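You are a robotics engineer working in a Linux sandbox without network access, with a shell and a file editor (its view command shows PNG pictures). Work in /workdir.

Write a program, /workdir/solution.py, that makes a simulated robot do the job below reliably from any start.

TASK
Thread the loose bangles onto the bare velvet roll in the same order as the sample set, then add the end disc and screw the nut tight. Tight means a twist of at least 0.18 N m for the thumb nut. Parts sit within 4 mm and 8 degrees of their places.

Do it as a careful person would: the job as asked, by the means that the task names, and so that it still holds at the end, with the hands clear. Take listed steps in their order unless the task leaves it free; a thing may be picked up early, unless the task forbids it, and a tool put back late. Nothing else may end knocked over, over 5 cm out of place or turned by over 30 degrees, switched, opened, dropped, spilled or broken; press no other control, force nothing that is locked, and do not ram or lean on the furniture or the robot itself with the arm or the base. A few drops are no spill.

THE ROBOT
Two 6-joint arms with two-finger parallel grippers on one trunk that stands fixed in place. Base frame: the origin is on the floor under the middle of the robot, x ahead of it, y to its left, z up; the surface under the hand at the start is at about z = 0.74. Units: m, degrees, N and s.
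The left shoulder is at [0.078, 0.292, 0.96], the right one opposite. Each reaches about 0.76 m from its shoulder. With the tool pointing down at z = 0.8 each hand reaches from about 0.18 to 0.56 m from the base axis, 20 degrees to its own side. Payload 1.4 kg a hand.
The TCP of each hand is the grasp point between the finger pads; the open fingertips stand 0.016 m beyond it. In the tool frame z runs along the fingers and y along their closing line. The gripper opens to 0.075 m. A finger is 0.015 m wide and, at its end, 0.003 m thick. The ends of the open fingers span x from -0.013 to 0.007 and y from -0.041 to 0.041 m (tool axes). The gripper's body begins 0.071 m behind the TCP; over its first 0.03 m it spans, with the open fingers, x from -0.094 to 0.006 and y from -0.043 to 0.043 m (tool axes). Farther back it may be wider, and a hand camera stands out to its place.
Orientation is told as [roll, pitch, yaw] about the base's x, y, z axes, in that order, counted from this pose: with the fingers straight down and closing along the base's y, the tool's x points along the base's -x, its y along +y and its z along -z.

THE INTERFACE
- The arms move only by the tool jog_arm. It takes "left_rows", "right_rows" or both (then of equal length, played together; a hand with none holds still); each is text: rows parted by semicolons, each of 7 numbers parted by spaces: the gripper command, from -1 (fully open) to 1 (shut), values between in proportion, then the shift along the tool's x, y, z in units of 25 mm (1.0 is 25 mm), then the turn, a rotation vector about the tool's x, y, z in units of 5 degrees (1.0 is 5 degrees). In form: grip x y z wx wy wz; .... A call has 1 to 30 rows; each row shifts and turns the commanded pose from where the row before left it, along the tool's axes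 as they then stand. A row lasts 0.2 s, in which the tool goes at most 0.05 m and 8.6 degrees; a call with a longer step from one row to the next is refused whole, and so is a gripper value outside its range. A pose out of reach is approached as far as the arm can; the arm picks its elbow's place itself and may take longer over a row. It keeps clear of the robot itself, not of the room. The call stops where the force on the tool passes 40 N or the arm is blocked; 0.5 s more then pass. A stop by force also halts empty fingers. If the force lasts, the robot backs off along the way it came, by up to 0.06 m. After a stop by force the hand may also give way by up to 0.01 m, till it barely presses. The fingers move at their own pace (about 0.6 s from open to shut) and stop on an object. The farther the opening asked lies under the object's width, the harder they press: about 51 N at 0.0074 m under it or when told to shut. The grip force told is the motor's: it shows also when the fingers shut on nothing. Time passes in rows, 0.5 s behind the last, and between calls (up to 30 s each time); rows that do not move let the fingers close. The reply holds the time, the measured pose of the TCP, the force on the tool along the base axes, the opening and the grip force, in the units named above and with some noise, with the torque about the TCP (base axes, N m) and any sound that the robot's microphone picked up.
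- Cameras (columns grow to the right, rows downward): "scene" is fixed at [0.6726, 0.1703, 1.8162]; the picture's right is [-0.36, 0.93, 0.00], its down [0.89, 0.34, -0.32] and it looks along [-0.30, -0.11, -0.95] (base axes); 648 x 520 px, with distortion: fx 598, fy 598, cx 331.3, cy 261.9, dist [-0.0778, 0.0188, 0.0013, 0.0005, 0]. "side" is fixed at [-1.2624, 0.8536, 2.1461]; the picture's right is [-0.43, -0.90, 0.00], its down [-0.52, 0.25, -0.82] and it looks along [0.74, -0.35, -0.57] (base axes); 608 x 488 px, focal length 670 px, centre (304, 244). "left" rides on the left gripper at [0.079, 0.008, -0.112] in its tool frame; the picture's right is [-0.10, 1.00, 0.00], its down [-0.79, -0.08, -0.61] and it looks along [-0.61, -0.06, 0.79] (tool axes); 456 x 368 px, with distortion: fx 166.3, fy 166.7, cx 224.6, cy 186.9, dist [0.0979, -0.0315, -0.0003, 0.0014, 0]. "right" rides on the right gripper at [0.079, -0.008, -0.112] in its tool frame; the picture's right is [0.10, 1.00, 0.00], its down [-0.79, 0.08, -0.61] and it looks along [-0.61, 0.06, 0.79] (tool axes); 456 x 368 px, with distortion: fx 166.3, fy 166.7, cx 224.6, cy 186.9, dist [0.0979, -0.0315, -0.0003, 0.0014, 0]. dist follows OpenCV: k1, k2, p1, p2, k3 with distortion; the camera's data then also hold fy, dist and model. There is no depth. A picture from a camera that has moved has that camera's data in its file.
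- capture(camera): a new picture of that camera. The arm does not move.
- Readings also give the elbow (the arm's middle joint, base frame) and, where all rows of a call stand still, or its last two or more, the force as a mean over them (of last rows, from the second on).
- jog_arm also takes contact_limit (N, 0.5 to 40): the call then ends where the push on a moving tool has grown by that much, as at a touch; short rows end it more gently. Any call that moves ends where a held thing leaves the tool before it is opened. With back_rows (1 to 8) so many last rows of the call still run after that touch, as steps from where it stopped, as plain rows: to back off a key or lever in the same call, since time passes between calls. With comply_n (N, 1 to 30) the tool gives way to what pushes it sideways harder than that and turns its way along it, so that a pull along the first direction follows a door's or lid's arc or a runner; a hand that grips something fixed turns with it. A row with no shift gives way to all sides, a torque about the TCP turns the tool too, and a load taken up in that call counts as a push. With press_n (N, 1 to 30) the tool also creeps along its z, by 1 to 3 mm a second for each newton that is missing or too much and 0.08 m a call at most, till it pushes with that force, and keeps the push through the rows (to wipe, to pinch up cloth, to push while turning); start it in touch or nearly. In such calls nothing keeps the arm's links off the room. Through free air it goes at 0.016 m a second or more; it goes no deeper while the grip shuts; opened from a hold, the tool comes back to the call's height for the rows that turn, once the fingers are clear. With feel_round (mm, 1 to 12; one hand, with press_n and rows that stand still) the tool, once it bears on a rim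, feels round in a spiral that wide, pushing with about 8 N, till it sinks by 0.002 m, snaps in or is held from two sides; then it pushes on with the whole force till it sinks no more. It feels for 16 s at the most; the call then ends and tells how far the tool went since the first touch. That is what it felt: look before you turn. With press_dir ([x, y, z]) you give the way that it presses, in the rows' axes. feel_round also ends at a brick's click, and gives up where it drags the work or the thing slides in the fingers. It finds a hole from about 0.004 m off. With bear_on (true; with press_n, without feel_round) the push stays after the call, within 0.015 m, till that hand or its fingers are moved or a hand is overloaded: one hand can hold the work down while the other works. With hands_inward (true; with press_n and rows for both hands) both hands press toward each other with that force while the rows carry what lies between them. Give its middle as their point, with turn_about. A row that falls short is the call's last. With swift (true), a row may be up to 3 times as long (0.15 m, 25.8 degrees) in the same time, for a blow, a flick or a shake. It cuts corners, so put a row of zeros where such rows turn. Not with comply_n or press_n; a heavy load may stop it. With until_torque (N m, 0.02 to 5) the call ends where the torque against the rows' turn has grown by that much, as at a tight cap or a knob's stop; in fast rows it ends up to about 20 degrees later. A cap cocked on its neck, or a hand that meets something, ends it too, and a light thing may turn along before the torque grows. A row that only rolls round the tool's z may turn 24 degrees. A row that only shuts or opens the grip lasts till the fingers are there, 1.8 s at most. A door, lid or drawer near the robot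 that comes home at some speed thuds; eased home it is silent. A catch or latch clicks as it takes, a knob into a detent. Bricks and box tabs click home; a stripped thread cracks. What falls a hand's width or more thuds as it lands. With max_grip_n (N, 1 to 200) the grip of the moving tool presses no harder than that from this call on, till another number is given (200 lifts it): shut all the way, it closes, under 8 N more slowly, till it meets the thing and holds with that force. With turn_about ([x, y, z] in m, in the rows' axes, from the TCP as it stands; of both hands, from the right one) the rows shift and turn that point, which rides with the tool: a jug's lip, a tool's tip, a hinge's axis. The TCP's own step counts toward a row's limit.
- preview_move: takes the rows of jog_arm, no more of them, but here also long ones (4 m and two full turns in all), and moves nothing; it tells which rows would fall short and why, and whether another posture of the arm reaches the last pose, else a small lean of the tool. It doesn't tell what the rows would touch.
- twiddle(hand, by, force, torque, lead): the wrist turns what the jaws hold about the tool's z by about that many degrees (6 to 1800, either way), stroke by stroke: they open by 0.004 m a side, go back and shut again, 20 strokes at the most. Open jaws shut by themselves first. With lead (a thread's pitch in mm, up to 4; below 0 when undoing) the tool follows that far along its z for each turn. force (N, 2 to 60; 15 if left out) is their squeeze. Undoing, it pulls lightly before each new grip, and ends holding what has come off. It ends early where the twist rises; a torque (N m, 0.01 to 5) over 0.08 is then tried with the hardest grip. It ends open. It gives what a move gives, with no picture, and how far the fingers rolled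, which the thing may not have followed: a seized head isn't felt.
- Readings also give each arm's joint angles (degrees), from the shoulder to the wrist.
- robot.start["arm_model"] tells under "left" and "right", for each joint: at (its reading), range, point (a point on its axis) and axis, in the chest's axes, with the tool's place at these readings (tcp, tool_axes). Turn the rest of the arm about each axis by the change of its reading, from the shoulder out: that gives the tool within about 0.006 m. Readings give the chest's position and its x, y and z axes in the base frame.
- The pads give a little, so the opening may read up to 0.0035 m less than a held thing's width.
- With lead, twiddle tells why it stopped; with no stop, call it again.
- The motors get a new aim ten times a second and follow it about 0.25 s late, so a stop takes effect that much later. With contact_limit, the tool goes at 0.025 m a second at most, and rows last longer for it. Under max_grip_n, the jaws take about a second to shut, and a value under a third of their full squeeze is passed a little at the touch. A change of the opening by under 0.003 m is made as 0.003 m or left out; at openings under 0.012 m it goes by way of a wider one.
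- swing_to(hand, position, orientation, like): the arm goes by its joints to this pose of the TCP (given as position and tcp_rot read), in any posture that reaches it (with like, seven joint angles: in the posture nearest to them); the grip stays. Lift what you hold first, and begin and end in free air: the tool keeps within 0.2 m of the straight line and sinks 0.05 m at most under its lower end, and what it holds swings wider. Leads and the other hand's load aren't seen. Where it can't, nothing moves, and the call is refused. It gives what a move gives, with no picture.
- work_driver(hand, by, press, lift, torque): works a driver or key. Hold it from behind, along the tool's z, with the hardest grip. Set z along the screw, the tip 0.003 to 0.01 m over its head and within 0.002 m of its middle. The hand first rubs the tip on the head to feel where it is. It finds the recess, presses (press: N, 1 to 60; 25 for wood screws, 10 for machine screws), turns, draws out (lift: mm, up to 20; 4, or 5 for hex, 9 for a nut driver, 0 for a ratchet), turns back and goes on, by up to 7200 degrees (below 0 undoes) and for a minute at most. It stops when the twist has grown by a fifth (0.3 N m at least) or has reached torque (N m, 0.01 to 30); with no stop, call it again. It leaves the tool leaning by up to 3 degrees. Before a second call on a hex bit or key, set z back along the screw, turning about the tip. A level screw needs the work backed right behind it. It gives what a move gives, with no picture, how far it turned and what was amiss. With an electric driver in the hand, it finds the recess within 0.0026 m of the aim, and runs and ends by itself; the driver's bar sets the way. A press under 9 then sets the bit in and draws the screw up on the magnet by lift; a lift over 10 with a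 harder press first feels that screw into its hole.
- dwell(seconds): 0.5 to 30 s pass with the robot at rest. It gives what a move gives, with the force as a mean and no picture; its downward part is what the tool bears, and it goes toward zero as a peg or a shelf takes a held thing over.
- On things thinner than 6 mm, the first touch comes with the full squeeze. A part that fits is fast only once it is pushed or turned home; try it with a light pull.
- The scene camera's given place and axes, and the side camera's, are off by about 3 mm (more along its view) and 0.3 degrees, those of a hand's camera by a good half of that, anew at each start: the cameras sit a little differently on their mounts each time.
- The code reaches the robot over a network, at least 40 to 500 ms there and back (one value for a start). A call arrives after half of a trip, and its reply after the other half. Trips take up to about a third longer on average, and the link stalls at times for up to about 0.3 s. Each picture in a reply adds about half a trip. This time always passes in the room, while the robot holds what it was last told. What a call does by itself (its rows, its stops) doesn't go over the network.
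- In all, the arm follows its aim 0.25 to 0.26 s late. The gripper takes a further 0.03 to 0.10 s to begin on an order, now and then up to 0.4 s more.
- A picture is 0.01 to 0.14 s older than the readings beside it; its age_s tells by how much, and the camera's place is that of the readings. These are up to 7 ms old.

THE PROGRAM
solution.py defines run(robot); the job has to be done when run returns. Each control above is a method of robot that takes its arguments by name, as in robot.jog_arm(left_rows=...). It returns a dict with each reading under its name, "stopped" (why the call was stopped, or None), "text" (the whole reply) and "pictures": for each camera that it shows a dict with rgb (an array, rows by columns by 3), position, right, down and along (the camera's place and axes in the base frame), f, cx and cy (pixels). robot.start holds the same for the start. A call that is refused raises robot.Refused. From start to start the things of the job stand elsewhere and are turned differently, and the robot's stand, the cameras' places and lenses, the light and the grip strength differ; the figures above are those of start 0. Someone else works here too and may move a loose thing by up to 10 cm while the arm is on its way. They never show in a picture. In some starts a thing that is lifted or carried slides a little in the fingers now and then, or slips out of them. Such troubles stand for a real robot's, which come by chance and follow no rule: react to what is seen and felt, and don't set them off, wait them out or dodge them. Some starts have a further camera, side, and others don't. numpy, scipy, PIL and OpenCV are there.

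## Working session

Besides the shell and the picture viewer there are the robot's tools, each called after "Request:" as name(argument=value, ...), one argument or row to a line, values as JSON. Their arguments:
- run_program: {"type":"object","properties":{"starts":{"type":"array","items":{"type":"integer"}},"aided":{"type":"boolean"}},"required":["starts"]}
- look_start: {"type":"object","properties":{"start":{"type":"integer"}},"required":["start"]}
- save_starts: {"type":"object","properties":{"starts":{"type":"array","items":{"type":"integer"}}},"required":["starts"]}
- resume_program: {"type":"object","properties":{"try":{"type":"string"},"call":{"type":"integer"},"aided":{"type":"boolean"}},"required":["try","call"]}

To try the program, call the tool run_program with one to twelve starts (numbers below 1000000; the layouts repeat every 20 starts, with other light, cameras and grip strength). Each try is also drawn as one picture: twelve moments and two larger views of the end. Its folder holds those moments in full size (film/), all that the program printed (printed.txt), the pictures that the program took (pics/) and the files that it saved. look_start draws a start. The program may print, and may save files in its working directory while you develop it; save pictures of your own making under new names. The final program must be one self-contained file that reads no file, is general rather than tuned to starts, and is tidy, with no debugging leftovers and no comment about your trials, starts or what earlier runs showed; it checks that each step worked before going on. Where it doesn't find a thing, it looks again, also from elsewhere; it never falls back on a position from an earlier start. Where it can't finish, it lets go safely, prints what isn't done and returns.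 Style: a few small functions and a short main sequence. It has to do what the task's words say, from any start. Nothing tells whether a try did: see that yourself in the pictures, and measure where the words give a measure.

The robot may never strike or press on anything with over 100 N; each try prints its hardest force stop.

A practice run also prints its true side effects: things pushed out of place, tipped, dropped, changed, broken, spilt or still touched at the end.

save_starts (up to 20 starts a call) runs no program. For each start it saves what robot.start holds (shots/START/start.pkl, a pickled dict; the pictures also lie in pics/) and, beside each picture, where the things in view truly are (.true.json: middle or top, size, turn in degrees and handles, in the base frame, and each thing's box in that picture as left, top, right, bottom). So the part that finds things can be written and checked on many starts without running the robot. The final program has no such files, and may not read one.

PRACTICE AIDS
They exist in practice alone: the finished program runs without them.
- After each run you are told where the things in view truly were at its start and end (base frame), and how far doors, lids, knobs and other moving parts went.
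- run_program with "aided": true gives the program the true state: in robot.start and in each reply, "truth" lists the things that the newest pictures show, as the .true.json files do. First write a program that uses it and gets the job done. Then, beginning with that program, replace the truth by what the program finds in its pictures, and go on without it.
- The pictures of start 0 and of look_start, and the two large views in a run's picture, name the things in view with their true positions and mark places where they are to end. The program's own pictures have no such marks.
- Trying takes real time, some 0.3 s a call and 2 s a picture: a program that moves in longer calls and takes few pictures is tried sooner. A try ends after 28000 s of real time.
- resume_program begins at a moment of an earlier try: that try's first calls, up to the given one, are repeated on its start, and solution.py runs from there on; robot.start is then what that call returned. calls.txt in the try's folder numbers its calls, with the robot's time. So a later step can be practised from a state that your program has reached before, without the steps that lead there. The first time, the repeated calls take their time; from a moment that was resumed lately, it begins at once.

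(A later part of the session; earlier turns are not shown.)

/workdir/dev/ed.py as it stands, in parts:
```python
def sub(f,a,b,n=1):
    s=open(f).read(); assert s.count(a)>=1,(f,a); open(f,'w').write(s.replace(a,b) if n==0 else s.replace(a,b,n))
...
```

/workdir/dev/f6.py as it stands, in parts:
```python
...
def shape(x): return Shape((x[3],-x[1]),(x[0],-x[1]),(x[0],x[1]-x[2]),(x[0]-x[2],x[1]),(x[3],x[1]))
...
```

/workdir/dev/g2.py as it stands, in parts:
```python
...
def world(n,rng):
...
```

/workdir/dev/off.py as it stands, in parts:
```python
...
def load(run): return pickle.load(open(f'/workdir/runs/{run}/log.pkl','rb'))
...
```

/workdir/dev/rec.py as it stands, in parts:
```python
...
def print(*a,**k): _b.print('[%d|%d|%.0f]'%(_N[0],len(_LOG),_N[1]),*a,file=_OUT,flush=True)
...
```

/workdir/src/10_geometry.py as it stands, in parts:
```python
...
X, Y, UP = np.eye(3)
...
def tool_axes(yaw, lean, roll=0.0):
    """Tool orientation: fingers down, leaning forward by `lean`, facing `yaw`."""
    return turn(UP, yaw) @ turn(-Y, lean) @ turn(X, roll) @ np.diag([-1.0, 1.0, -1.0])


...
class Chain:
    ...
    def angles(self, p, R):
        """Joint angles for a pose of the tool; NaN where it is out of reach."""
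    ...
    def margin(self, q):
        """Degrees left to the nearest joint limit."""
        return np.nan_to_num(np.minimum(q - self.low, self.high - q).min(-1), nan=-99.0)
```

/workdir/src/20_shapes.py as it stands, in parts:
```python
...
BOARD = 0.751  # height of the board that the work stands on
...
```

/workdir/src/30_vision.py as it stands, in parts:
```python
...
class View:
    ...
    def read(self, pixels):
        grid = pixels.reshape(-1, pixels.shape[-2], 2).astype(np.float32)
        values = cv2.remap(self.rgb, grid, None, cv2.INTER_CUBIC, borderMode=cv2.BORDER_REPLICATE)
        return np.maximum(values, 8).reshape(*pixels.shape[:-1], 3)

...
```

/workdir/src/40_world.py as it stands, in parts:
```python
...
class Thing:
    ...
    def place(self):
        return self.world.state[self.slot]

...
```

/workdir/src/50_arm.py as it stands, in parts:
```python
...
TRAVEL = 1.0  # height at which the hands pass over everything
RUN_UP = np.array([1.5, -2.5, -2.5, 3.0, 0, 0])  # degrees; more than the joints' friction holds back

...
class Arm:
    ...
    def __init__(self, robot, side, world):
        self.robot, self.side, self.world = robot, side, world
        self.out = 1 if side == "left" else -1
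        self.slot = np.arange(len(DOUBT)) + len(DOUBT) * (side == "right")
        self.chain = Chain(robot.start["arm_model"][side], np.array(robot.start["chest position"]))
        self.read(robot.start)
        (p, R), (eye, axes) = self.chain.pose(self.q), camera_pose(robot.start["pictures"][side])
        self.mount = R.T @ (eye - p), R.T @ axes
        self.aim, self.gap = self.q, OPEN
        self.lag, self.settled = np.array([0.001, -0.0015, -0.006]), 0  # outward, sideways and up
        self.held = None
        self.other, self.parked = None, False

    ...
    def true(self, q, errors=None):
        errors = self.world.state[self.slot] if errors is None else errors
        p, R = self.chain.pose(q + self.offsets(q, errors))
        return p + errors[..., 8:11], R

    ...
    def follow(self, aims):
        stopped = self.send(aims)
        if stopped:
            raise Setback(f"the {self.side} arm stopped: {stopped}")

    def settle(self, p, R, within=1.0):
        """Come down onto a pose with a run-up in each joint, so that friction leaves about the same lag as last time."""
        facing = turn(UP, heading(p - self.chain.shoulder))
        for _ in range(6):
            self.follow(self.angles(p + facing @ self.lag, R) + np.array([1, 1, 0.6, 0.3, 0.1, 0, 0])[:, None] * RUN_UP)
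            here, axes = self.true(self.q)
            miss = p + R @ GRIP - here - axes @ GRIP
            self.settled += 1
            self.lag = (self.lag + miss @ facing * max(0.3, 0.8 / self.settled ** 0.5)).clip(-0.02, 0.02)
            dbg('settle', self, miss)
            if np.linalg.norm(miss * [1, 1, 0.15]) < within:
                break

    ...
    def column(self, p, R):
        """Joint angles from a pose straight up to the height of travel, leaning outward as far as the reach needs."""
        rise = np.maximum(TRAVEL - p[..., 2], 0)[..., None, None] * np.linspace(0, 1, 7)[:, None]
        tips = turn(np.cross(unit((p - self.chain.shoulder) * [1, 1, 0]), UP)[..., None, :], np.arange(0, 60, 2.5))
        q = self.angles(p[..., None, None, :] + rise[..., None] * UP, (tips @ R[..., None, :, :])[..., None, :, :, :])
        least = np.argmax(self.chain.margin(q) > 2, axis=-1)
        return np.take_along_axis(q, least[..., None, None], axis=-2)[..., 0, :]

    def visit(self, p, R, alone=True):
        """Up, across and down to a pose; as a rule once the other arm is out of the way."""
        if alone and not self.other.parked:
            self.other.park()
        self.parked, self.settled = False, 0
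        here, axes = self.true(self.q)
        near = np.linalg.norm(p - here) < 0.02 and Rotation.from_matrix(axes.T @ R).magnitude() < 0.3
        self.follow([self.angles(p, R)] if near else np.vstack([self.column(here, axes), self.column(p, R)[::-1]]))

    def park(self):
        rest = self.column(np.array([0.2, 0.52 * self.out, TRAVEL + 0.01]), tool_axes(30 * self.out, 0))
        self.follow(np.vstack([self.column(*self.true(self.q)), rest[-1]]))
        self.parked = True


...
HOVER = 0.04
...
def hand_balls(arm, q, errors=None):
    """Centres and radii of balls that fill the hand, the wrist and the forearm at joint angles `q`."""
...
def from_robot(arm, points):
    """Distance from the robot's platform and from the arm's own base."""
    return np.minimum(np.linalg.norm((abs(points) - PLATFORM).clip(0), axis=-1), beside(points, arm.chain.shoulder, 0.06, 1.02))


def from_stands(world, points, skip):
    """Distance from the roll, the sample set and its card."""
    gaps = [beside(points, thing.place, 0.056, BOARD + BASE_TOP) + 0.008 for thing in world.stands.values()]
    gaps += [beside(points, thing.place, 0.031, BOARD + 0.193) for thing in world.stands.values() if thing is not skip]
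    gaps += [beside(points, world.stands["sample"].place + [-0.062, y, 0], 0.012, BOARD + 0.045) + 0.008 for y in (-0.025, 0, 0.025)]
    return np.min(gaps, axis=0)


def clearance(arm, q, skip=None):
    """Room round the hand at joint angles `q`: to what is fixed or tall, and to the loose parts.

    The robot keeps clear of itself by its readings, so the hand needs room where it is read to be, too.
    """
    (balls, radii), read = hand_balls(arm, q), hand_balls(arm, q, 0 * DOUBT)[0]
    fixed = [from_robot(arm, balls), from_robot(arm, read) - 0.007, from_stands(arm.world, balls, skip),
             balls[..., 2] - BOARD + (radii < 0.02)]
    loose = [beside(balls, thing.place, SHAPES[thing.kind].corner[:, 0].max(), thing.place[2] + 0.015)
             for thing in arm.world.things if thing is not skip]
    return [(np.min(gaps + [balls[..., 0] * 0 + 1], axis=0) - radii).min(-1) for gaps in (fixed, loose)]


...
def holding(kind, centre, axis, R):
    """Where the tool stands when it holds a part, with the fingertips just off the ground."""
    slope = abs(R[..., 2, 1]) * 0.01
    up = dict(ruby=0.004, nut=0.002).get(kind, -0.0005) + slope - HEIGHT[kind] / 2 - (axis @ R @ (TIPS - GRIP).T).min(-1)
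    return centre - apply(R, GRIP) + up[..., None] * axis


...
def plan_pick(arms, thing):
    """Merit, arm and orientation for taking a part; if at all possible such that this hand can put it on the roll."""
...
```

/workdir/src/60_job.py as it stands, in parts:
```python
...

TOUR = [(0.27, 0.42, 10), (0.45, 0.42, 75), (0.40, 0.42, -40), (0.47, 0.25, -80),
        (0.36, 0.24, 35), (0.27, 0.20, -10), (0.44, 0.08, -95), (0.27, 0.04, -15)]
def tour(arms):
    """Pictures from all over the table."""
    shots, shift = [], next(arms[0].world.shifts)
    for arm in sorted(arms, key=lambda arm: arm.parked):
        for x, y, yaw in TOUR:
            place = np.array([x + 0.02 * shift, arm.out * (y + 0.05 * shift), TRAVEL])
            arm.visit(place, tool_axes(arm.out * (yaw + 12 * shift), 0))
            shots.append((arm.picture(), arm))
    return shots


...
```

View /workdir/view/a.png

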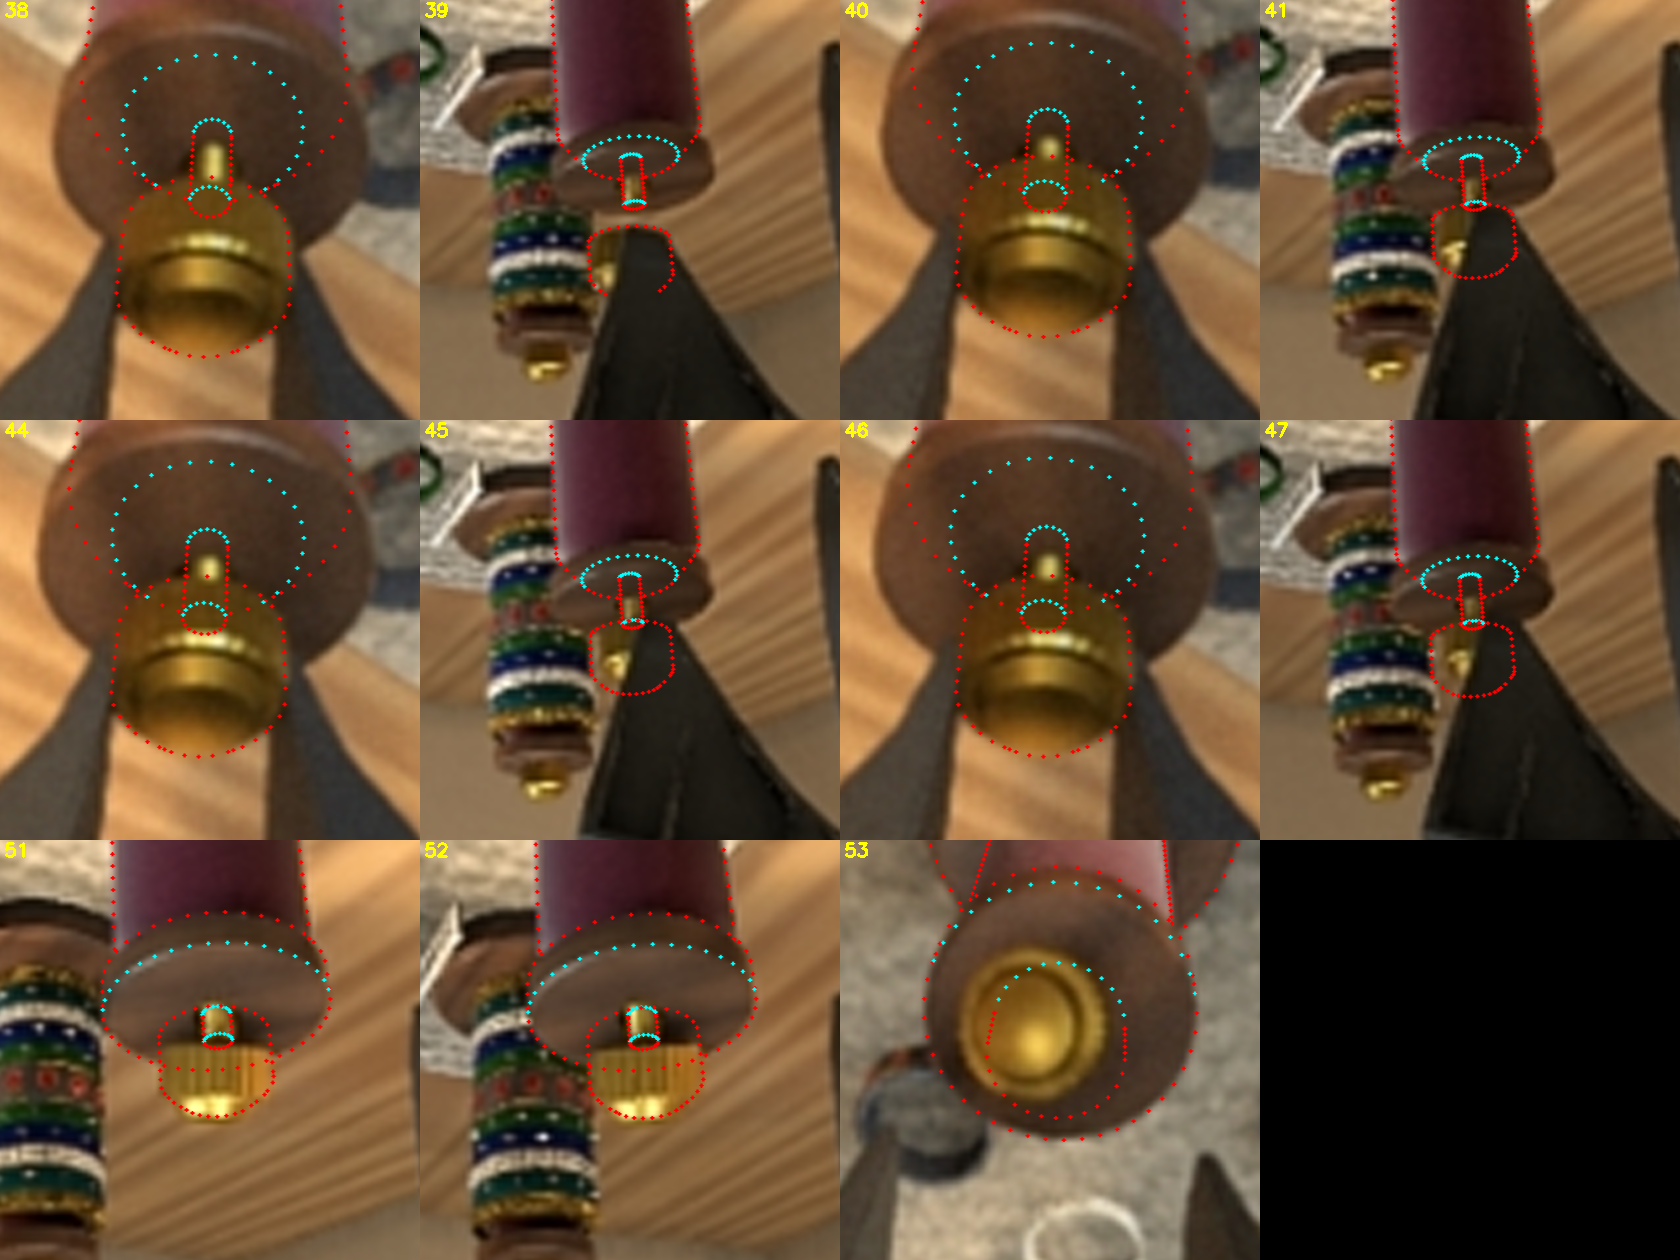

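```bash
cd /workdir; ls runs/028_start313 runs/028_start313/film; tail -5 runs/028_start313/printed.txt; python3 - <<'E'
import pickle
D=pickle.load(open('runs/028_start313/log.pkl','rb'))
for i in (49,50,51,52,53,54):
    if i<len(D['log']):
        e=D['log'][i]; print(i,[(t['name'],t['centre'],t['yaw'],t['tilt'],t['foot_top_z']) for t in e['truth'] if any(k in t['name'] for k in('nut','disc','bare'))])
E
grep -v TEXT runs/028_start308/out.txt | cut -c1-200 | tail -22; grep -l "sunk nut\|low .*g27" runs/*/out.txt
```

```text
runs/028_start313:
calls.txt
film
film.png
log.pkl
out.txt
pics
printed.txt
solution.py

runs/028_start313/film:
00_0s.png
01_21s.png
02_51s.png
03_76s.png
04_99s.png
05_130s.png
06_185s.png
07_235s.png
08_278s.png
09_331s.png
10_410s.png
11_471s.png
49 [('bare bangle roll', [0.424, -0.085, 0.841], -91.0, 0, [0.751, 0.931]), ('end disc', [0.424, -0.086, 0.918], -126.0, 0, [0.913, 0.923]), ('thumb nut', [0.426, -0.089, 0.941], 128.0, 2, [0.93, 0.952])]
50 [('bare bangle roll', [0.424, -0.085, 0.841], -91.0, 0, [0.751, 0.931]), ('end disc', [0.424, -0.086, 0.918], -126.0, 0, [0.913, 0.923]), ('thumb nut', [0.428, -0.094, 0.938], 125.0, 26, [0.922, 0.954])]
51 [('bare bangle roll', [0.424, -0.085, 0.841], -91.0, 0, [0.751, 0.931]), ('end disc', [0.424, -0.086, 0.918], -126.0, 0, [0.913, 0.923]), ('thumb nut', [0.428, -0.094, 0.938], 125.0, 26, [0.922, 0.954])]
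52 [('bare bangle roll', [0.424, -0.085, 0.841], -91.0, 0, [0.751, 0.931]), ('end disc', [0.424, -0.086, 0.918], -126.0, 0, [0.913, 0.923]), ('thumb nut', [0.428, -0.094, 0.938], 125.0, 26, [0.922, 0.954])]
53 [('bare bangle roll', [0.424, -0.085, 0.841], -91.0, 0, [0.751, 0.931]), ('end disc', [0.424, -0.086, 0.918], -126.0, 0, [0.913, 0.923]), ('thumb nut', [0.428, -0.094, 0.938], 125.0, 26, [0.922, 0.954])]
54 [('bare bangle roll', [0.424, -0.085, 0.841], -91.0, 0, [0.751, 0.931]), ('end disc', [0.424, -0.085, 0.918], -135.0, 0, [0.913, 0.923]), ('thumb nut', [0.415, -0.088, 0.938], 27.0, 25, [0.922, 0.954])]
[3|0|13] STOPPED stopped in row 26 (right hand): the arm was blocked (forearm on something outside); the commanded po [0.2275, -0.4947, 1.012] [0.1, 1.2, -22.8] [1.1, 0.4, 0.1] ['run', 'run', 'start_u
[3|0|13] Not finished: the right arm stopped: stopped in row 26 (right hand): the arm was blocked (forearm on something outside); the commanded pose is now the measured one. On the roll: nothing; the 
[7|0|20] cpu 0 wall 17
runs/025_start303/out.txt
runs/025_start306/out.txt
runs/025_start312/out.txt
runs/025_start316/out.txt
runs/028_start313/out.txt
```

```bash
cd /workdir; for r in 303 306 312 316; do echo "## $r"; grep -v TEXT runs/025_start$r/out.txt | awk '/===== nut|held nut/{f=1} f' | grep -e ' low' -e 'sunk' -e ' nut (' -e 'cap' -e 'stroke' -e first | cut -c1-170 | head -22; done; cat runs/028_start313/calls.txt | tail -5 | cut -c1-200
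```

```text
## 303
[123|37|351] cap nut q0.00 (+0.0 +0.0 +0.0) ([0.437, -0.076, 0.761], 0)
[125|38|353] cap nut q0.00 (+0.0 +0.0 +0.0) ([0.437, -0.076, 0.761], 0)
[127|39|354] cap nut q0.00 (+0.0 +0.0 +0.0) ([0.437, -0.076, 0.761], 0)
[222|70|712]   low (-6.1 +1.3 +78.5) TRUE(-8.9 +2.2 +79.0) 7/0 own-6.1 q0.48/0.68/0.00 q0.45 in(+0.7 -1.4 +8.2) L39.6/3 g27.3 
[226|72|717]   low (+1.3 -4.5 +32.8) TRUE(-1.8 +0.9 +43.0) 8/0 own+2.0 q0.56/0.67/0.33 q0.53 in(+3.4 -6.0 +14.3) L55.8/-9 g27.3 m2(-1.0 -0.3 +0.7)
[234|74|732]   low (-1.4 +1.5 +37.1) TRUE(-4.9 +5.9 +43.0) 12/0 own+1.0 q0.44/0.68/0.39 q0.44 in(+0.5 -4.9 +14.7) L63.7/-5 g27.1 m6(-0.4 +1.3 +1.7)
[238|76|737]   low (+2.9 +1.3 +34.1) TRUE(-4.4 +4.5 +37.0) 20/0 own+2.9 q0.48/0.64/0.00 q0.44 in(-0.2 -4.0 +14.4) L63.8/0 g27.1 m2(+0.3 +0.3 -0.1)
[242|78|742]   low (+0.9 +3.0 +32.6) TRUE(-6.7 +2.3 +34.0) 20/0 own+0.9 q0.45/0.68/0.00 q0.44 in(-2.4 -0.4 +13.7) L75.3/1 g27.1 m2(+0.1 -0.4 -1.3)
[250|80|756]   low (-6.3 +1.3 +28.6) TRUE(-8.5 +1.0 +31.0) 31/0 own+3.3 q0.52/0.68/0.32 q0.42 in(-2.4 -0.2 +18.8) L64.8/-3 g27.1 m6(-1.0 +1.2 -1.5)
[257|82|768]   low (+11.9 +3.9 +34.1) TRUE(-3.1 +0.5 +36.0) 20/0 own+11.9 q0.45/0.66/0.18 q0.49 in(-4.1 +3.3 +20.6) L65.0/-0 g27.1 m5(-0.4 -0.0 +0.2)
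[263|84|778]   low (+3.9 -0.4 +31.9) TRUE(-14.3 -3.9 +33.0) 21/0 own+3.9 q0.48/0.73/0.17 q0.46 in(-6.3 +2.8 +24.0) L67.4/-0 g27.1 m4(-0.4 +0.1 -0.7)
[268|86|785]   low (+2.2 +1.5 +30.4) TRUE(-18.8 -3.9 +31.0) 23/0 own+2.2 q0.61/0.73/0.27 q0.43 in(-7.5 +4.6 +25.8) L67.7/-3 g27.1 m3(+0.3 +0.0 -1.8)
[272|88|790]   low (-0.4 -1.2 +30.7) TRUE(-20.6 -5.2 +31.0) 23/0 own-0.4 q0.58/0.72/0.27 q0.49 in(-7.2 +3.1 +25.5) L67.7/-0 g27.1 m2(+0.1 +0.1 -0.9)
[292|90|850] cap nut q0.00 (+0.0 +0.0 +0.0) ([0.432, 0.098, 0.803], 23)
[294|91|852] cap nut q0.00 (+0.0 +0.0 +0.0) ([0.435, 0.118, 0.761], 0)
[296|92|854] cap nut q0.00 (+0.0 +0.0 +0.0) ([0.435, 0.118, 0.761], 0)
[391|123|1211]   low (-1.9 +2.8 +61.2) TRUE(-7.6 +2.7 +64.0) 5/0 own-1.9 q0.56/0.68/0.00 q0.48 in(+0.5 -0.4 +11.2) L36.7/-1 g27.3 
[396|125|1218]   low (+0.6 -0.3 +41.2) TRUE(-5.8 -0.4 +43.0) 8/0 own+0.6 q0.57/0.68/0.00 q0.42 in(+0.2 -0.5 +11.6) L36.6/0 g27.3 m3(-0.5 -0.6 -0.1)
[400|127|1223]   low (-0.2 +0.0 +29.2) TRUE(-5.8 -0.4 +33.0) 8/0 own-0.2 q0.58/0.70/0.00 q0.48 in(+0.3 -0.6 +11.6) L36.6/-0 g27.3 m2(-0.3 +0.1 -0.9)
[406|129|1232]   low (-1.5 +0.1 +31.6) TRUE(-6.7 +0.0 +36.0) 8/0 own-1.5 q0.58/0.70/0.00 q0.47 in(+0.9 -0.8 +10.7) L36.7/0 g27.3 m4(-0.4 +0.1 -0.1)
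[409|131|1235]   low (+1.5 +0.1 +31.5) TRUE(-4.5 +0.0 +36.0) 8/0 own+1.5 q0.58/0.69/0.00 q0.45 in(-0.1 -0.3 +12.6) L36.7/-1 g27.3 m1(+0.0 -0.3 +0.1)
[412|133|1238]   low (-0.4 +0.2 +32.7) TRUE(-6.7 +0.0 +37.0) 8/0 own-0.4 q0.57/0.70/0.00 q0.46 in(-0.0 -0.3 +12.3) L36.6/0 g27.3 m1(+0.3 +0.3 +0.1)
## 306
[106|35|291]   low (+6.9 +5.3 +73.2) TRUE(-4.9 +5.1 +78.0) 0/0 own+6.9 q0.47/0.70/0.00 q0.54 in(+4.2 +1.2 +13.3) L23.3/1 g27.0 
[110|37|297]   low (-3.3 +1.6 +40.4) TRUE(-13.0 +1.2 +45.0) 7/0 own-3.3 q0.51/0.71/0.00 q0.48 in(+5.5 +1.1 +11.8) L26.2/0 g27.0 m2(-0.9 +1.4 +1.2)
[116|39|306]   low (-1.9 -0.1 +32.2) TRUE(-10.0 +0.1 +36.0) 10/0 own-1.9 q0.53/0.72/0.28 q0.51 in(+5.9 +1.0 +11.0) L26.2/0 g27.0 m4(-0.1 +0.2 -0.6)
[119|41|309]   low (-4.8 -0.6 +34.3) TRUE(-7.8 -0.3 +36.0) 10/0 own-0.8 q0.53/0.71/0.34 q0.48 in(+6.2 +1.0 +10.5) L26.2/0 g27.0 m1(-0.0 -0.4 +0.4)
[122|43|311]   low (+0.2 +0.0 +31.7) TRUE(-2.2 +0.4 +34.0) 10/0 own+3.8 q0.52/0.74/0.33 q0.51 in(+6.2 +1.0 +10.4) L26.4/1 g27.0 m1(+0.5 -0.1 +0.1)
[126|43|323] sunk 0.005
[126|43|323] first 90
[129|44|331] nut ([0.376, -0.056, 0.942], -138.0, 1) [0.378, -0.058, 0.842] [1.0, -3.7, 1.4]
[133|45|336] nut ([0.376, -0.056, 0.942], -138.0, 1) [0.379, -0.06, 0.841] [-0.4, -1.0, -1.3]
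[138|46|358] cap nut q0.00 (+0.0 +0.0 +0.0) ([0.379, -0.06, 0.94], 0)
[140|47|359] cap nut q0.00 (+0.0 +0.0 +0.0) ([0.379, -0.06, 0.94], 0)
[142|48|361] cap nut q0.00 (+0.0 +0.0 +0.0) ([0.379, -0.06, 0.94], 0)
[398|129|1496] cap nut q0.00 (+0.0 +0.0 +0.0) ([0.379, -0.06, 0.94], 0)
[400|130|1497] cap nut q0.00 (+0.0 +0.0 +0.0) ([0.379, -0.06, 0.94], 0)
[402|131|1499] cap nut q0.00 (+0.0 +0.0 +0.0) ([0.379, -0.06, 0.94], 0)
[417|133|1557] cap nut q0.00 (+0.0 +0.0 +0.0) ([0.379, -0.06, 0.94], 0)
[419|134|1558] cap nut q0.00 (+0.0 +0.0 +0.0) ([0.379, -0.06, 0.94], 0)
[421|135|1560] cap nut q0.00 (+0.0 +0.0 +0.0) ([0.379, -0.06, 0.94], 0)
[588|185|2256] cap nut q0.00 (+0.0 +0.0 +0.0) ([0.379, -0.06, 0.94], 0)
[590|186|2257] cap nut q0.00 (+0.0 +0.0 +0.0) ([0.379, -0.06, 0.94], 0)
[592|187|2259] cap nut q0.00 (+0.0 +0.0 +0.0) ([0.379, -0.06, 0.94], 0)
[838|265|3311] cap nut q0.00 (+0.0 +0.0 +0.0) ([0.379, -0.06, 0.94], 0)
## 312
[104|35|290]   low (-0.1 -7.5 +71.4) TRUE(-9.5 -7.6 +75.0) 4/0 own-0.1 q0.57/0.65/0.00 q0.42 in(-0.8 +0.1 +12.7) L24.5/-1 g27.0 
[108|37|296]   low (-8.0 +2.5 +45.1) TRUE(-9.0 +2.0 +45.0) 8/0 own-1.1 q0.57/0.65/0.45 q0.38 in(-0.5 +0.2 +12.3) L24.7/-0 g27.0 m2(-0.2 -0.2 +0.4)
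[112|39|301]   low (-0.9 -0.2 +32.2) TRUE(-0.9 -0.5 +33.0) 8/0 own+8.0 q0.58/0.64/0.40 q0.38 in(-1.0 -0.1 +13.3) L15.5/-6 g27.0 m2(+0.2 -0.1 +1.1)
[120|41|317]   low (+3.0 +0.8 +35.2) TRUE(+1.8 +0.9 +35.0) 1/0 own+9.3 q0.60/0.65/0.43 q0.40 in(-0.4 +0.1 +11.9) L25.2/1 g26.9 m6(+0.9 +0.9 +1.7)
[127|43|330]   low (-2.7 -0.4 +28.6) TRUE(-3.1 -0.5 +30.0) 5/0 own+4.0 q0.58/0.66/0.34 q0.37 in(-0.4 +0.4 +11.7) L26.3/1 g26.8 m5(-0.1 -0.1 -0.9)
[130|45|333]   low (+0.2 -0.3 +30.9) TRUE(+0.0 +0.0 +32.0) 6/0 own+5.7 q0.58/0.65/0.38 q0.40 in(-0.1 +0.2 +11.3) L26.3/-0 g26.8 m1(-0.0 +0.3 -2.0)
[133|45|343] sunk 0.003
[133|45|343] first 90
[136|46|352] nut ([0.468, 0.082, 0.944], 105.0, 6) [0.472, 0.08, 0.842] [-3.9, 1.8, 3.9]
[140|47|357] nut ([0.476, 0.078, 0.942], 16.0, 6) [0.47, 0.081, 0.841] [-1.1, 0.8, -1.1]
[144|48|372] cap nut q0.00 (+0.0 +0.0 +0.0) ([0.478, 0.079, 0.938], 26)
[149|49|393] cap nut q0.00 (+0.0 +0.0 +0.0) ([0.478, 0.079, 0.938], 26)
[151|50|394] cap nut q0.00 (+0.0 +0.0 +0.0) ([0.478, 0.079, 0.938], 26)
[396|131|1479] cap nut q0.00 (+0.0 +0.0 +0.0) ([0.478, 0.079, 0.938], 26)
[401|132|1500] cap nut q0.00 (+0.0 +0.0 +0.0) ([0.478, 0.079, 0.938], 26)
[403|133|1502] cap nut q0.00 (+0.0 +0.0 +0.0) ([0.478, 0.079, 0.938], 26)
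[632|209|2500] cap nut q0.00 (+0.0 +0.0 +0.0) ([0.478, 0.079, 0.938], 26)
[637|210|2521] cap nut q0.00 (+0.0 +0.0 +0.0) ([0.478, 0.079, 0.938], 26)
[639|211|2522] cap nut q0.00 (+0.0 +0.0 +0.0) ([0.478, 0.079, 0.938], 26)
[869|287|3483] cap nut q0.00 (+0.0 +0.0 +0.0) ([0.478, 0.079, 0.938], 26)
[874|288|3504] cap nut q0.00 (+0.0 +0.0 +0.0) ([0.478, 0.079, 0.938], 26)
[876|289|3506] cap nut q0.00 (+0.0 +0.0 +0.0) ([0.478, 0.079, 0.938], 26)
## 316
[117|38|368]   low (+3.0 +8.9 +78.6) TRUE(-7.0 +9.4 +81.0) 6/0 own+3.0 q0.49/0.71/0.00 q0.40 in(-2.7 +1.3 +14.8) L33.1/-1 g27.6 
[121|40|375]   low (+5.8 -0.1 +34.8) TRUE(-10.8 -0.2 +42.0) 9/0 own+5.8 q0.55/0.71/0.24 q0.38 in(-5.4 +1.4 +21.9) L39.2/0 g27.6 m2(-1.2 -0.4 -2.0)
[126|42|384]   low (-2.4 -0.2 +34.4) TRUE(-16.6 -0.1 +38.0) 15/0 own-2.4 q0.54/0.69/0.22 q0.37 in(-5.2 +1.1 +18.2) L22.0/1 g27.6 m3(+0.3 +0.2 +0.0)
[133|44|399]   low (-2.2 +1.1 +33.3) TRUE(-12.5 +0.9 +39.0) 2/0 own-2.2 q0.64/0.70/0.00 q0.43 in(-3.3 +1.3 +15.2) L30.2/-1 g27.6 m5(+0.1 +0.3 +1.6)
[141|46|415]   low (-3.2 -0.0 +31.5) TRUE(-10.8 -0.2 +37.0) 8/0 own-3.2 q0.61/0.69/0.00 q0.43 in(-1.7 +1.2 +12.5) L30.7/-2 g27.6 m6(-0.2 +0.5 -1.1)
[146|48|423]   low (-1.7 -0.2 +32.5) TRUE(-8.1 +0.4 +37.0) 9/0 own-1.7 q0.59/0.71/0.28 q0.45 in(-1.1 +1.1 +11.4) L30.9/-1 g27.6 m3(+0.0 -0.2 -0.2)
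[149|50|426]   low (-1.5 +0.1 +32.4) TRUE(-7.2 -0.2 +37.0) 9/0 own-1.5 q0.59/0.70/0.00 q0.45 in(-0.8 +1.2 +11.1) L31.5/-2 g27.6 m1(-0.4 +0.1 +0.3)
[153|52|432]   low (+0.5 +0.1 +31.9) TRUE(-5.0 -0.4 +36.0) 10/0 own+0.5 q0.57/0.71/0.00 q0.44 in(-1.0 +1.2 +11.6) L31.9/-2 g27.6 m2(+0.4 +0.2 -0.1)
[155|52|442] sunk 0.008
[155|52|442] first 78
[158|53|451] nut ([0.486, -0.04, 0.948], -178.0, 10) [0.49, -0.037, 0.841] [-1.8, -2.9, 0.6]
[168|54|483] cap nut q0.00 (+0.0 +0.0 +0.0) ([0.488, -0.038, 0.941], 8)
[170|55|485] cap nut q0.00 (+0.0 +0.0 +0.0) ([0.49, -0.037, 0.94], 0)
[172|56|487] cap nut q0.00 (+0.0 +0.0 +0.0) ([0.49, -0.037, 0.94], 0)
[429|137|1624] cap nut q0.00 (+0.0 +0.0 +0.0) ([0.49, -0.037, 0.94], 0)
[431|138|1626] cap nut q0.00 (+0.0 +0.0 +0.0) ([0.49, -0.037, 0.94], 0)
[433|139|1628] cap nut q0.00 (+0.0 +0.0 +0.0) ([0.49, -0.037, 0.94], 0)
[677|215|2699] cap nut q0.00 (+0.0 +0.0 +0.0) ([0.49, -0.037, 0.94], 0)
[679|216|2705] cap nut q0.00 (+0.0 +0.0 +0.0) ([0.49, -0.037, 0.94], 0)
[681|217|2712] cap nut q0.00 (+0.0 +0.0 +0.0) ([0.49, -0.037, 0.94], 0)
[918|293|3704] cap nut q0.00 (+0.0 +0.0 +0.0) ([0.49, -0.037, 0.94], 0)
[920|294|3710] cap nut q0.00 (+0.0 +0.0 +0.0) ([0.49, -0.037, 0.94], 0)
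178 465.3 s jog_arm
179 466.5 s jog_arm
180 467.9 s jog_arm
181 469.2 s jog_arm
182 470.4 s jog_arm
```

```bash
cd /workdir; cat dev/ed.py; cp -r src src_ctx7; cat > /tmp/e1.py <<'E'
exec(open('dev/ed.py').read())
# --- wall
sub(A,'''        rest = self.column(np.array([0.2, 0.52 * self.out, TRAVEL + 0.01]), tool_axes(30 * self.out, 0))
        self.follow(np.vstack([self.column(*self.true(self.q)), rest[-1]]))
''','''        rest = self.angles(np.array([0.23, 0.45 * self.out, 1.14]), tool_axes(30 * self.out, 45))
        self.follow(np.vstack([self.column(*self.true(self.q)), rest]))
''')
sub(A,'''    The robot keeps clear of itself by its readings, so the hand needs room where it is read to be, too.
''','''    The robot keeps clear of itself by its readings, so the hand needs room where it is read to be, too.
    The room to both sides of the work is not known, and the arm stays out of it.
''')
sub(A,'''             balls[..., 2] - BOARD + (radii < 0.02)]
''','''             balls[..., 2] - BOARD + (radii < 0.02), np.maximum(0.55, abs(balls[..., :1, 1] + balls[..., 1:2, 1]) / 2 + 0.14) - abs(balls[..., 1])]
''')
sub(J,'''TOUR = [(0.27, 0.42, 10), (0.45, 0.42, 75), (0.40, 0.42, -40), (0.47, 0.25, -80),''','''TOUR = [(0.27, 0.39, 10), (0.45, 0.39, 75), (0.40, 0.39, -40), (0.47, 0.25, -80),''')
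sub(J,'''arm.out * (y + 0.05 * shift), TRAVEL])''','''arm.out * (y - 0.04 * abs(shift)), TRAVEL])''')
# --- lag
sub(A,'''RUN_UP = ''','''LAG = np.array([0.001, -0.0015, -0.006])  # the aim's usual lead over a settled hand: outward, sideways and up
RUN_UP = ''')
sub(A,'''        self.lag, self.settled = np.array([0.001, -0.0015, -0.006]), 0  # outward, sideways and up
''','''        self.lag, self.settled = LAG, 0
''')
sub(A,'''.clip(-0.02, 0.02)
''','''.clip(LAG - 0.009, LAG + 0.009)
''')
sub(A,'''        self.parked, self.settled = False, 0
''','''        self.parked, self.settled, self.lag = False, 0, self.lag.clip(LAG - 0.004, LAG + 0.004)
''')
E
python3 /tmp/e1.py; cat > dev/g5.py <<'E'
from g2 import *
exec(open('src/60_job.py').read())
rng=np.random.default_rng(1)
def path(arm,qs):
    qs=np.array(qs); Q=np.concatenate([np.linspace(a,b,12) for a,b in zip(qs,qs[1:])]); B,r=hand_balls(arm,Q)
    return (B[...,2]-r).min(),(abs(B[...,1])+r).max(),(from_robot(arm,B)-r).min(),(from_stands(arm.world,B,None)-r).min(),arm.chain.margin(Q).min()
for n in range(20):
    W,arms,b=world(n,rng)
    if len(W.stands)<2: print(n,'no stands'); continue
    res={'tour':[],'pick':[],'roll':[]}; bad=[]
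    for arm in arms:
        rest=arm.angles(np.array([0.23,0.45*arm.out,1.14]),tool_axes(30*arm.out,45))
        res['tour'].append(path(arm,[arm.column(*arm.true(arm.q))[-1],rest]))
        for shift in (0,1,-1):
            T=[arm.column(np.array([x+.02*shift,arm.out*(y-.04*abs(shift)),TRAVEL]),tool_axes(arm.out*(yaw+12*shift),0))[-1] for x,y,yaw in TOUR]
            res['tour'].append(path(arm,[rest]+T+[rest]))
    for t in W.things:
        val,arm,R=plan_pick(arms,t)
        if val<-5: bad.append('%s(%.2f,%.2f) %.0f'%(t.kind,*t.place[:2],val))
        if val<-50: continue
        rest=arm.angles(np.array([0.23,0.45*arm.out,1.14]),tool_axes(30*arm.out,45))
        top=arm.column(holding(t.kind,t.place,t.axis,R)+HOVER*UP,R)[-1]
        res['pick'].append(path(arm,[rest,top]))
    print(n,' | '.join('%s z%.3f y%.3f own%.3f st%.3f m%.0f'%(k,np.array(v)[:,0].min(),np.array(v)[:,1].max(),*np.array(v)[:,2:].min(0)) for k,v in res.items() if v),bad)
E
time python3 dev/g5.py
```

```text
def sub(f,a,b,n=1):
    s=open(f).read(); assert s.count(a)>=1,(f,a); open(f,'w').write(s.replace(a,b) if n==0 else s.replace(a,b,n))
def cut(f,a,b,new):
    s=open(f).read(); i=s.index(a); j=s.index(b,i) if b else len(s); open(f,'w').write(s[:i]+new+s[j:])
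G,S,V,W,A,J=['/workdir/src/'+n+'.py' for n in('10_geometry','20_shapes','30_vision','40_world','50_arm','60_job')]
0 tour z0.975 y0.518 own0.075 st0.031 m2 | pick z0.980 y0.532 own0.064 st0.047 m2 []
1 tour z0.975 y0.518 own0.073 st0.031 m2 | pick z0.973 y0.542 own0.062 st0.058 m2 ['teal(0.21,-0.29) -17']
2 tour z0.976 y0.518 own0.075 st0.032 m2 | pick z0.984 y0.536 own0.057 st0.060 m5 []
3 tour z0.974 y0.518 own0.070 st0.044 m2 | pick z0.983 y0.529 own0.076 st0.047 m9 ['teal(0.41,0.32) -15', 'ruby(0.59,0.06) -16', 'green(0.39,0.23) -15', 'pearl(0.52,0.16) -15', 'disc(0.58,0.27) -15']
4 tour z0.975 y0.518 own0.075 st0.031 m2 | pick z0.978 y0.568 own0.072 st0.057 m3 ['green(0.20,0.05) -17', 'teal(0.21,-0.22) -17']
5 tour z0.976 y0.518 own0.075 st0.032 m2 | pick z0.973 y0.536 own0.055 st0.057 m3 []
6 tour z0.975 y0.518 own0.075 st0.031 m2 | pick z0.980 y0.524 own0.056 st0.059 m3 []
7 tour z0.975 y0.520 own0.075 st0.034 m2 | pick z0.983 y0.608 own0.075 st0.062 m6 ['teal(0.51,0.27) -15', 'green(0.41,0.27) -15', 'disc(0.55,0.17) -15']
8 tour z0.976 y0.518 own0.075 st0.034 m2 | pick z0.982 y0.581 own0.062 st0.051 m3 ['teal(0.22,-0.22) -16']
9 tour z0.975 y0.518 own0.075 st0.031 m2 | pick z0.983 y0.528 own0.068 st0.054 m6 []
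10 tour z0.975 y0.518 own0.075 st0.043 m2 | pick z0.965 y0.557 own0.072 st0.049 m3 ['teal(0.55,0.32) -15', 'ruby(0.64,-0.05) -26', 'green(0.41,0.23) -15', 'disc(0.60,0.20) -15']
11 tour z0.975 y0.518 own0.075 st0.032 m2 | pick z0.975 y0.522 own0.060 st0.059 m3 ['green(0.22,0.28) -17']
12 tour z0.976 y0.523 own0.075 st0.032 m2 | pick z0.983 y0.545 own0.077 st0.057 m2 []
13 tour z0.976 y0.518 own0.075 st0.032 m2 | pick z0.982 y0.538 own0.067 st0.048 m5 []
14 tour z0.976 y0.518 own0.075 st0.032 m2 | pick z0.984 y0.542 own0.068 st0.056 m5 []
15 tour z0.975 y0.518 own0.075 st0.032 m2 | pick z0.982 y0.610 own0.064 st0.049 m3 []
16 tour z0.976 y0.518 own0.075 st0.032 m2 | pick z0.982 y0.540 own0.057 st0.061 m3 ['ruby(0.61,0.15) -17']
17 tour z0.976 y0.518 own0.075 st0.032 m2 | pick z0.979 y0.546 own0.063 st0.055 m2 ['blue(0.20,0.02) -18']
18 tour z0.975 y0.518 own0.073 st0.032 m2 | pick z0.979 y0.564 own0.070 st0.052 m2 ['ruby(0.56,0.07) -17']
19 tour z0.976 y0.518 own0.075 st0.035 m2 | pick z0.981 y0.563 own0.047 st0.054 m3 ['gold(0.20,-0.15) -18', 'teal(0.21,-0.28) -17']
real	2m56.797s
user	2m50.304s
sys	0m6.554s
```

```bash
cd /workdir; cat > dev/g6.py <<'E'
from g2 import *
rng=np.random.default_rng(1)
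for n in (4,8,18,19):
    W,arms,b=world(n,rng); s=''
    for t in W.things:
        if t.place[1]>-.33: continue
        val,arm,R=plan_pick(arms,t)
        B,r=hand_balls(arm,np.vstack([arm.angles(holding(t.kind,t.place,t.axis,R),R),arm.column(holding(t.kind,t.place,t.axis,R)+HOVER*UP,R)]))
        i=np.unravel_index((B[...,1]-r).argmin(),B.shape[:2]); s+=' %s(%.2f,%.2f) v%.1f y%.3f z%.2f ball%d;'%(t.kind,*t.place[:2],val,(B[...,1]-r).min(),B[i][2],i[1])
    print(n,s)
E
python3 dev/g6.py
```

```text
4 
8 
18 
19 
```

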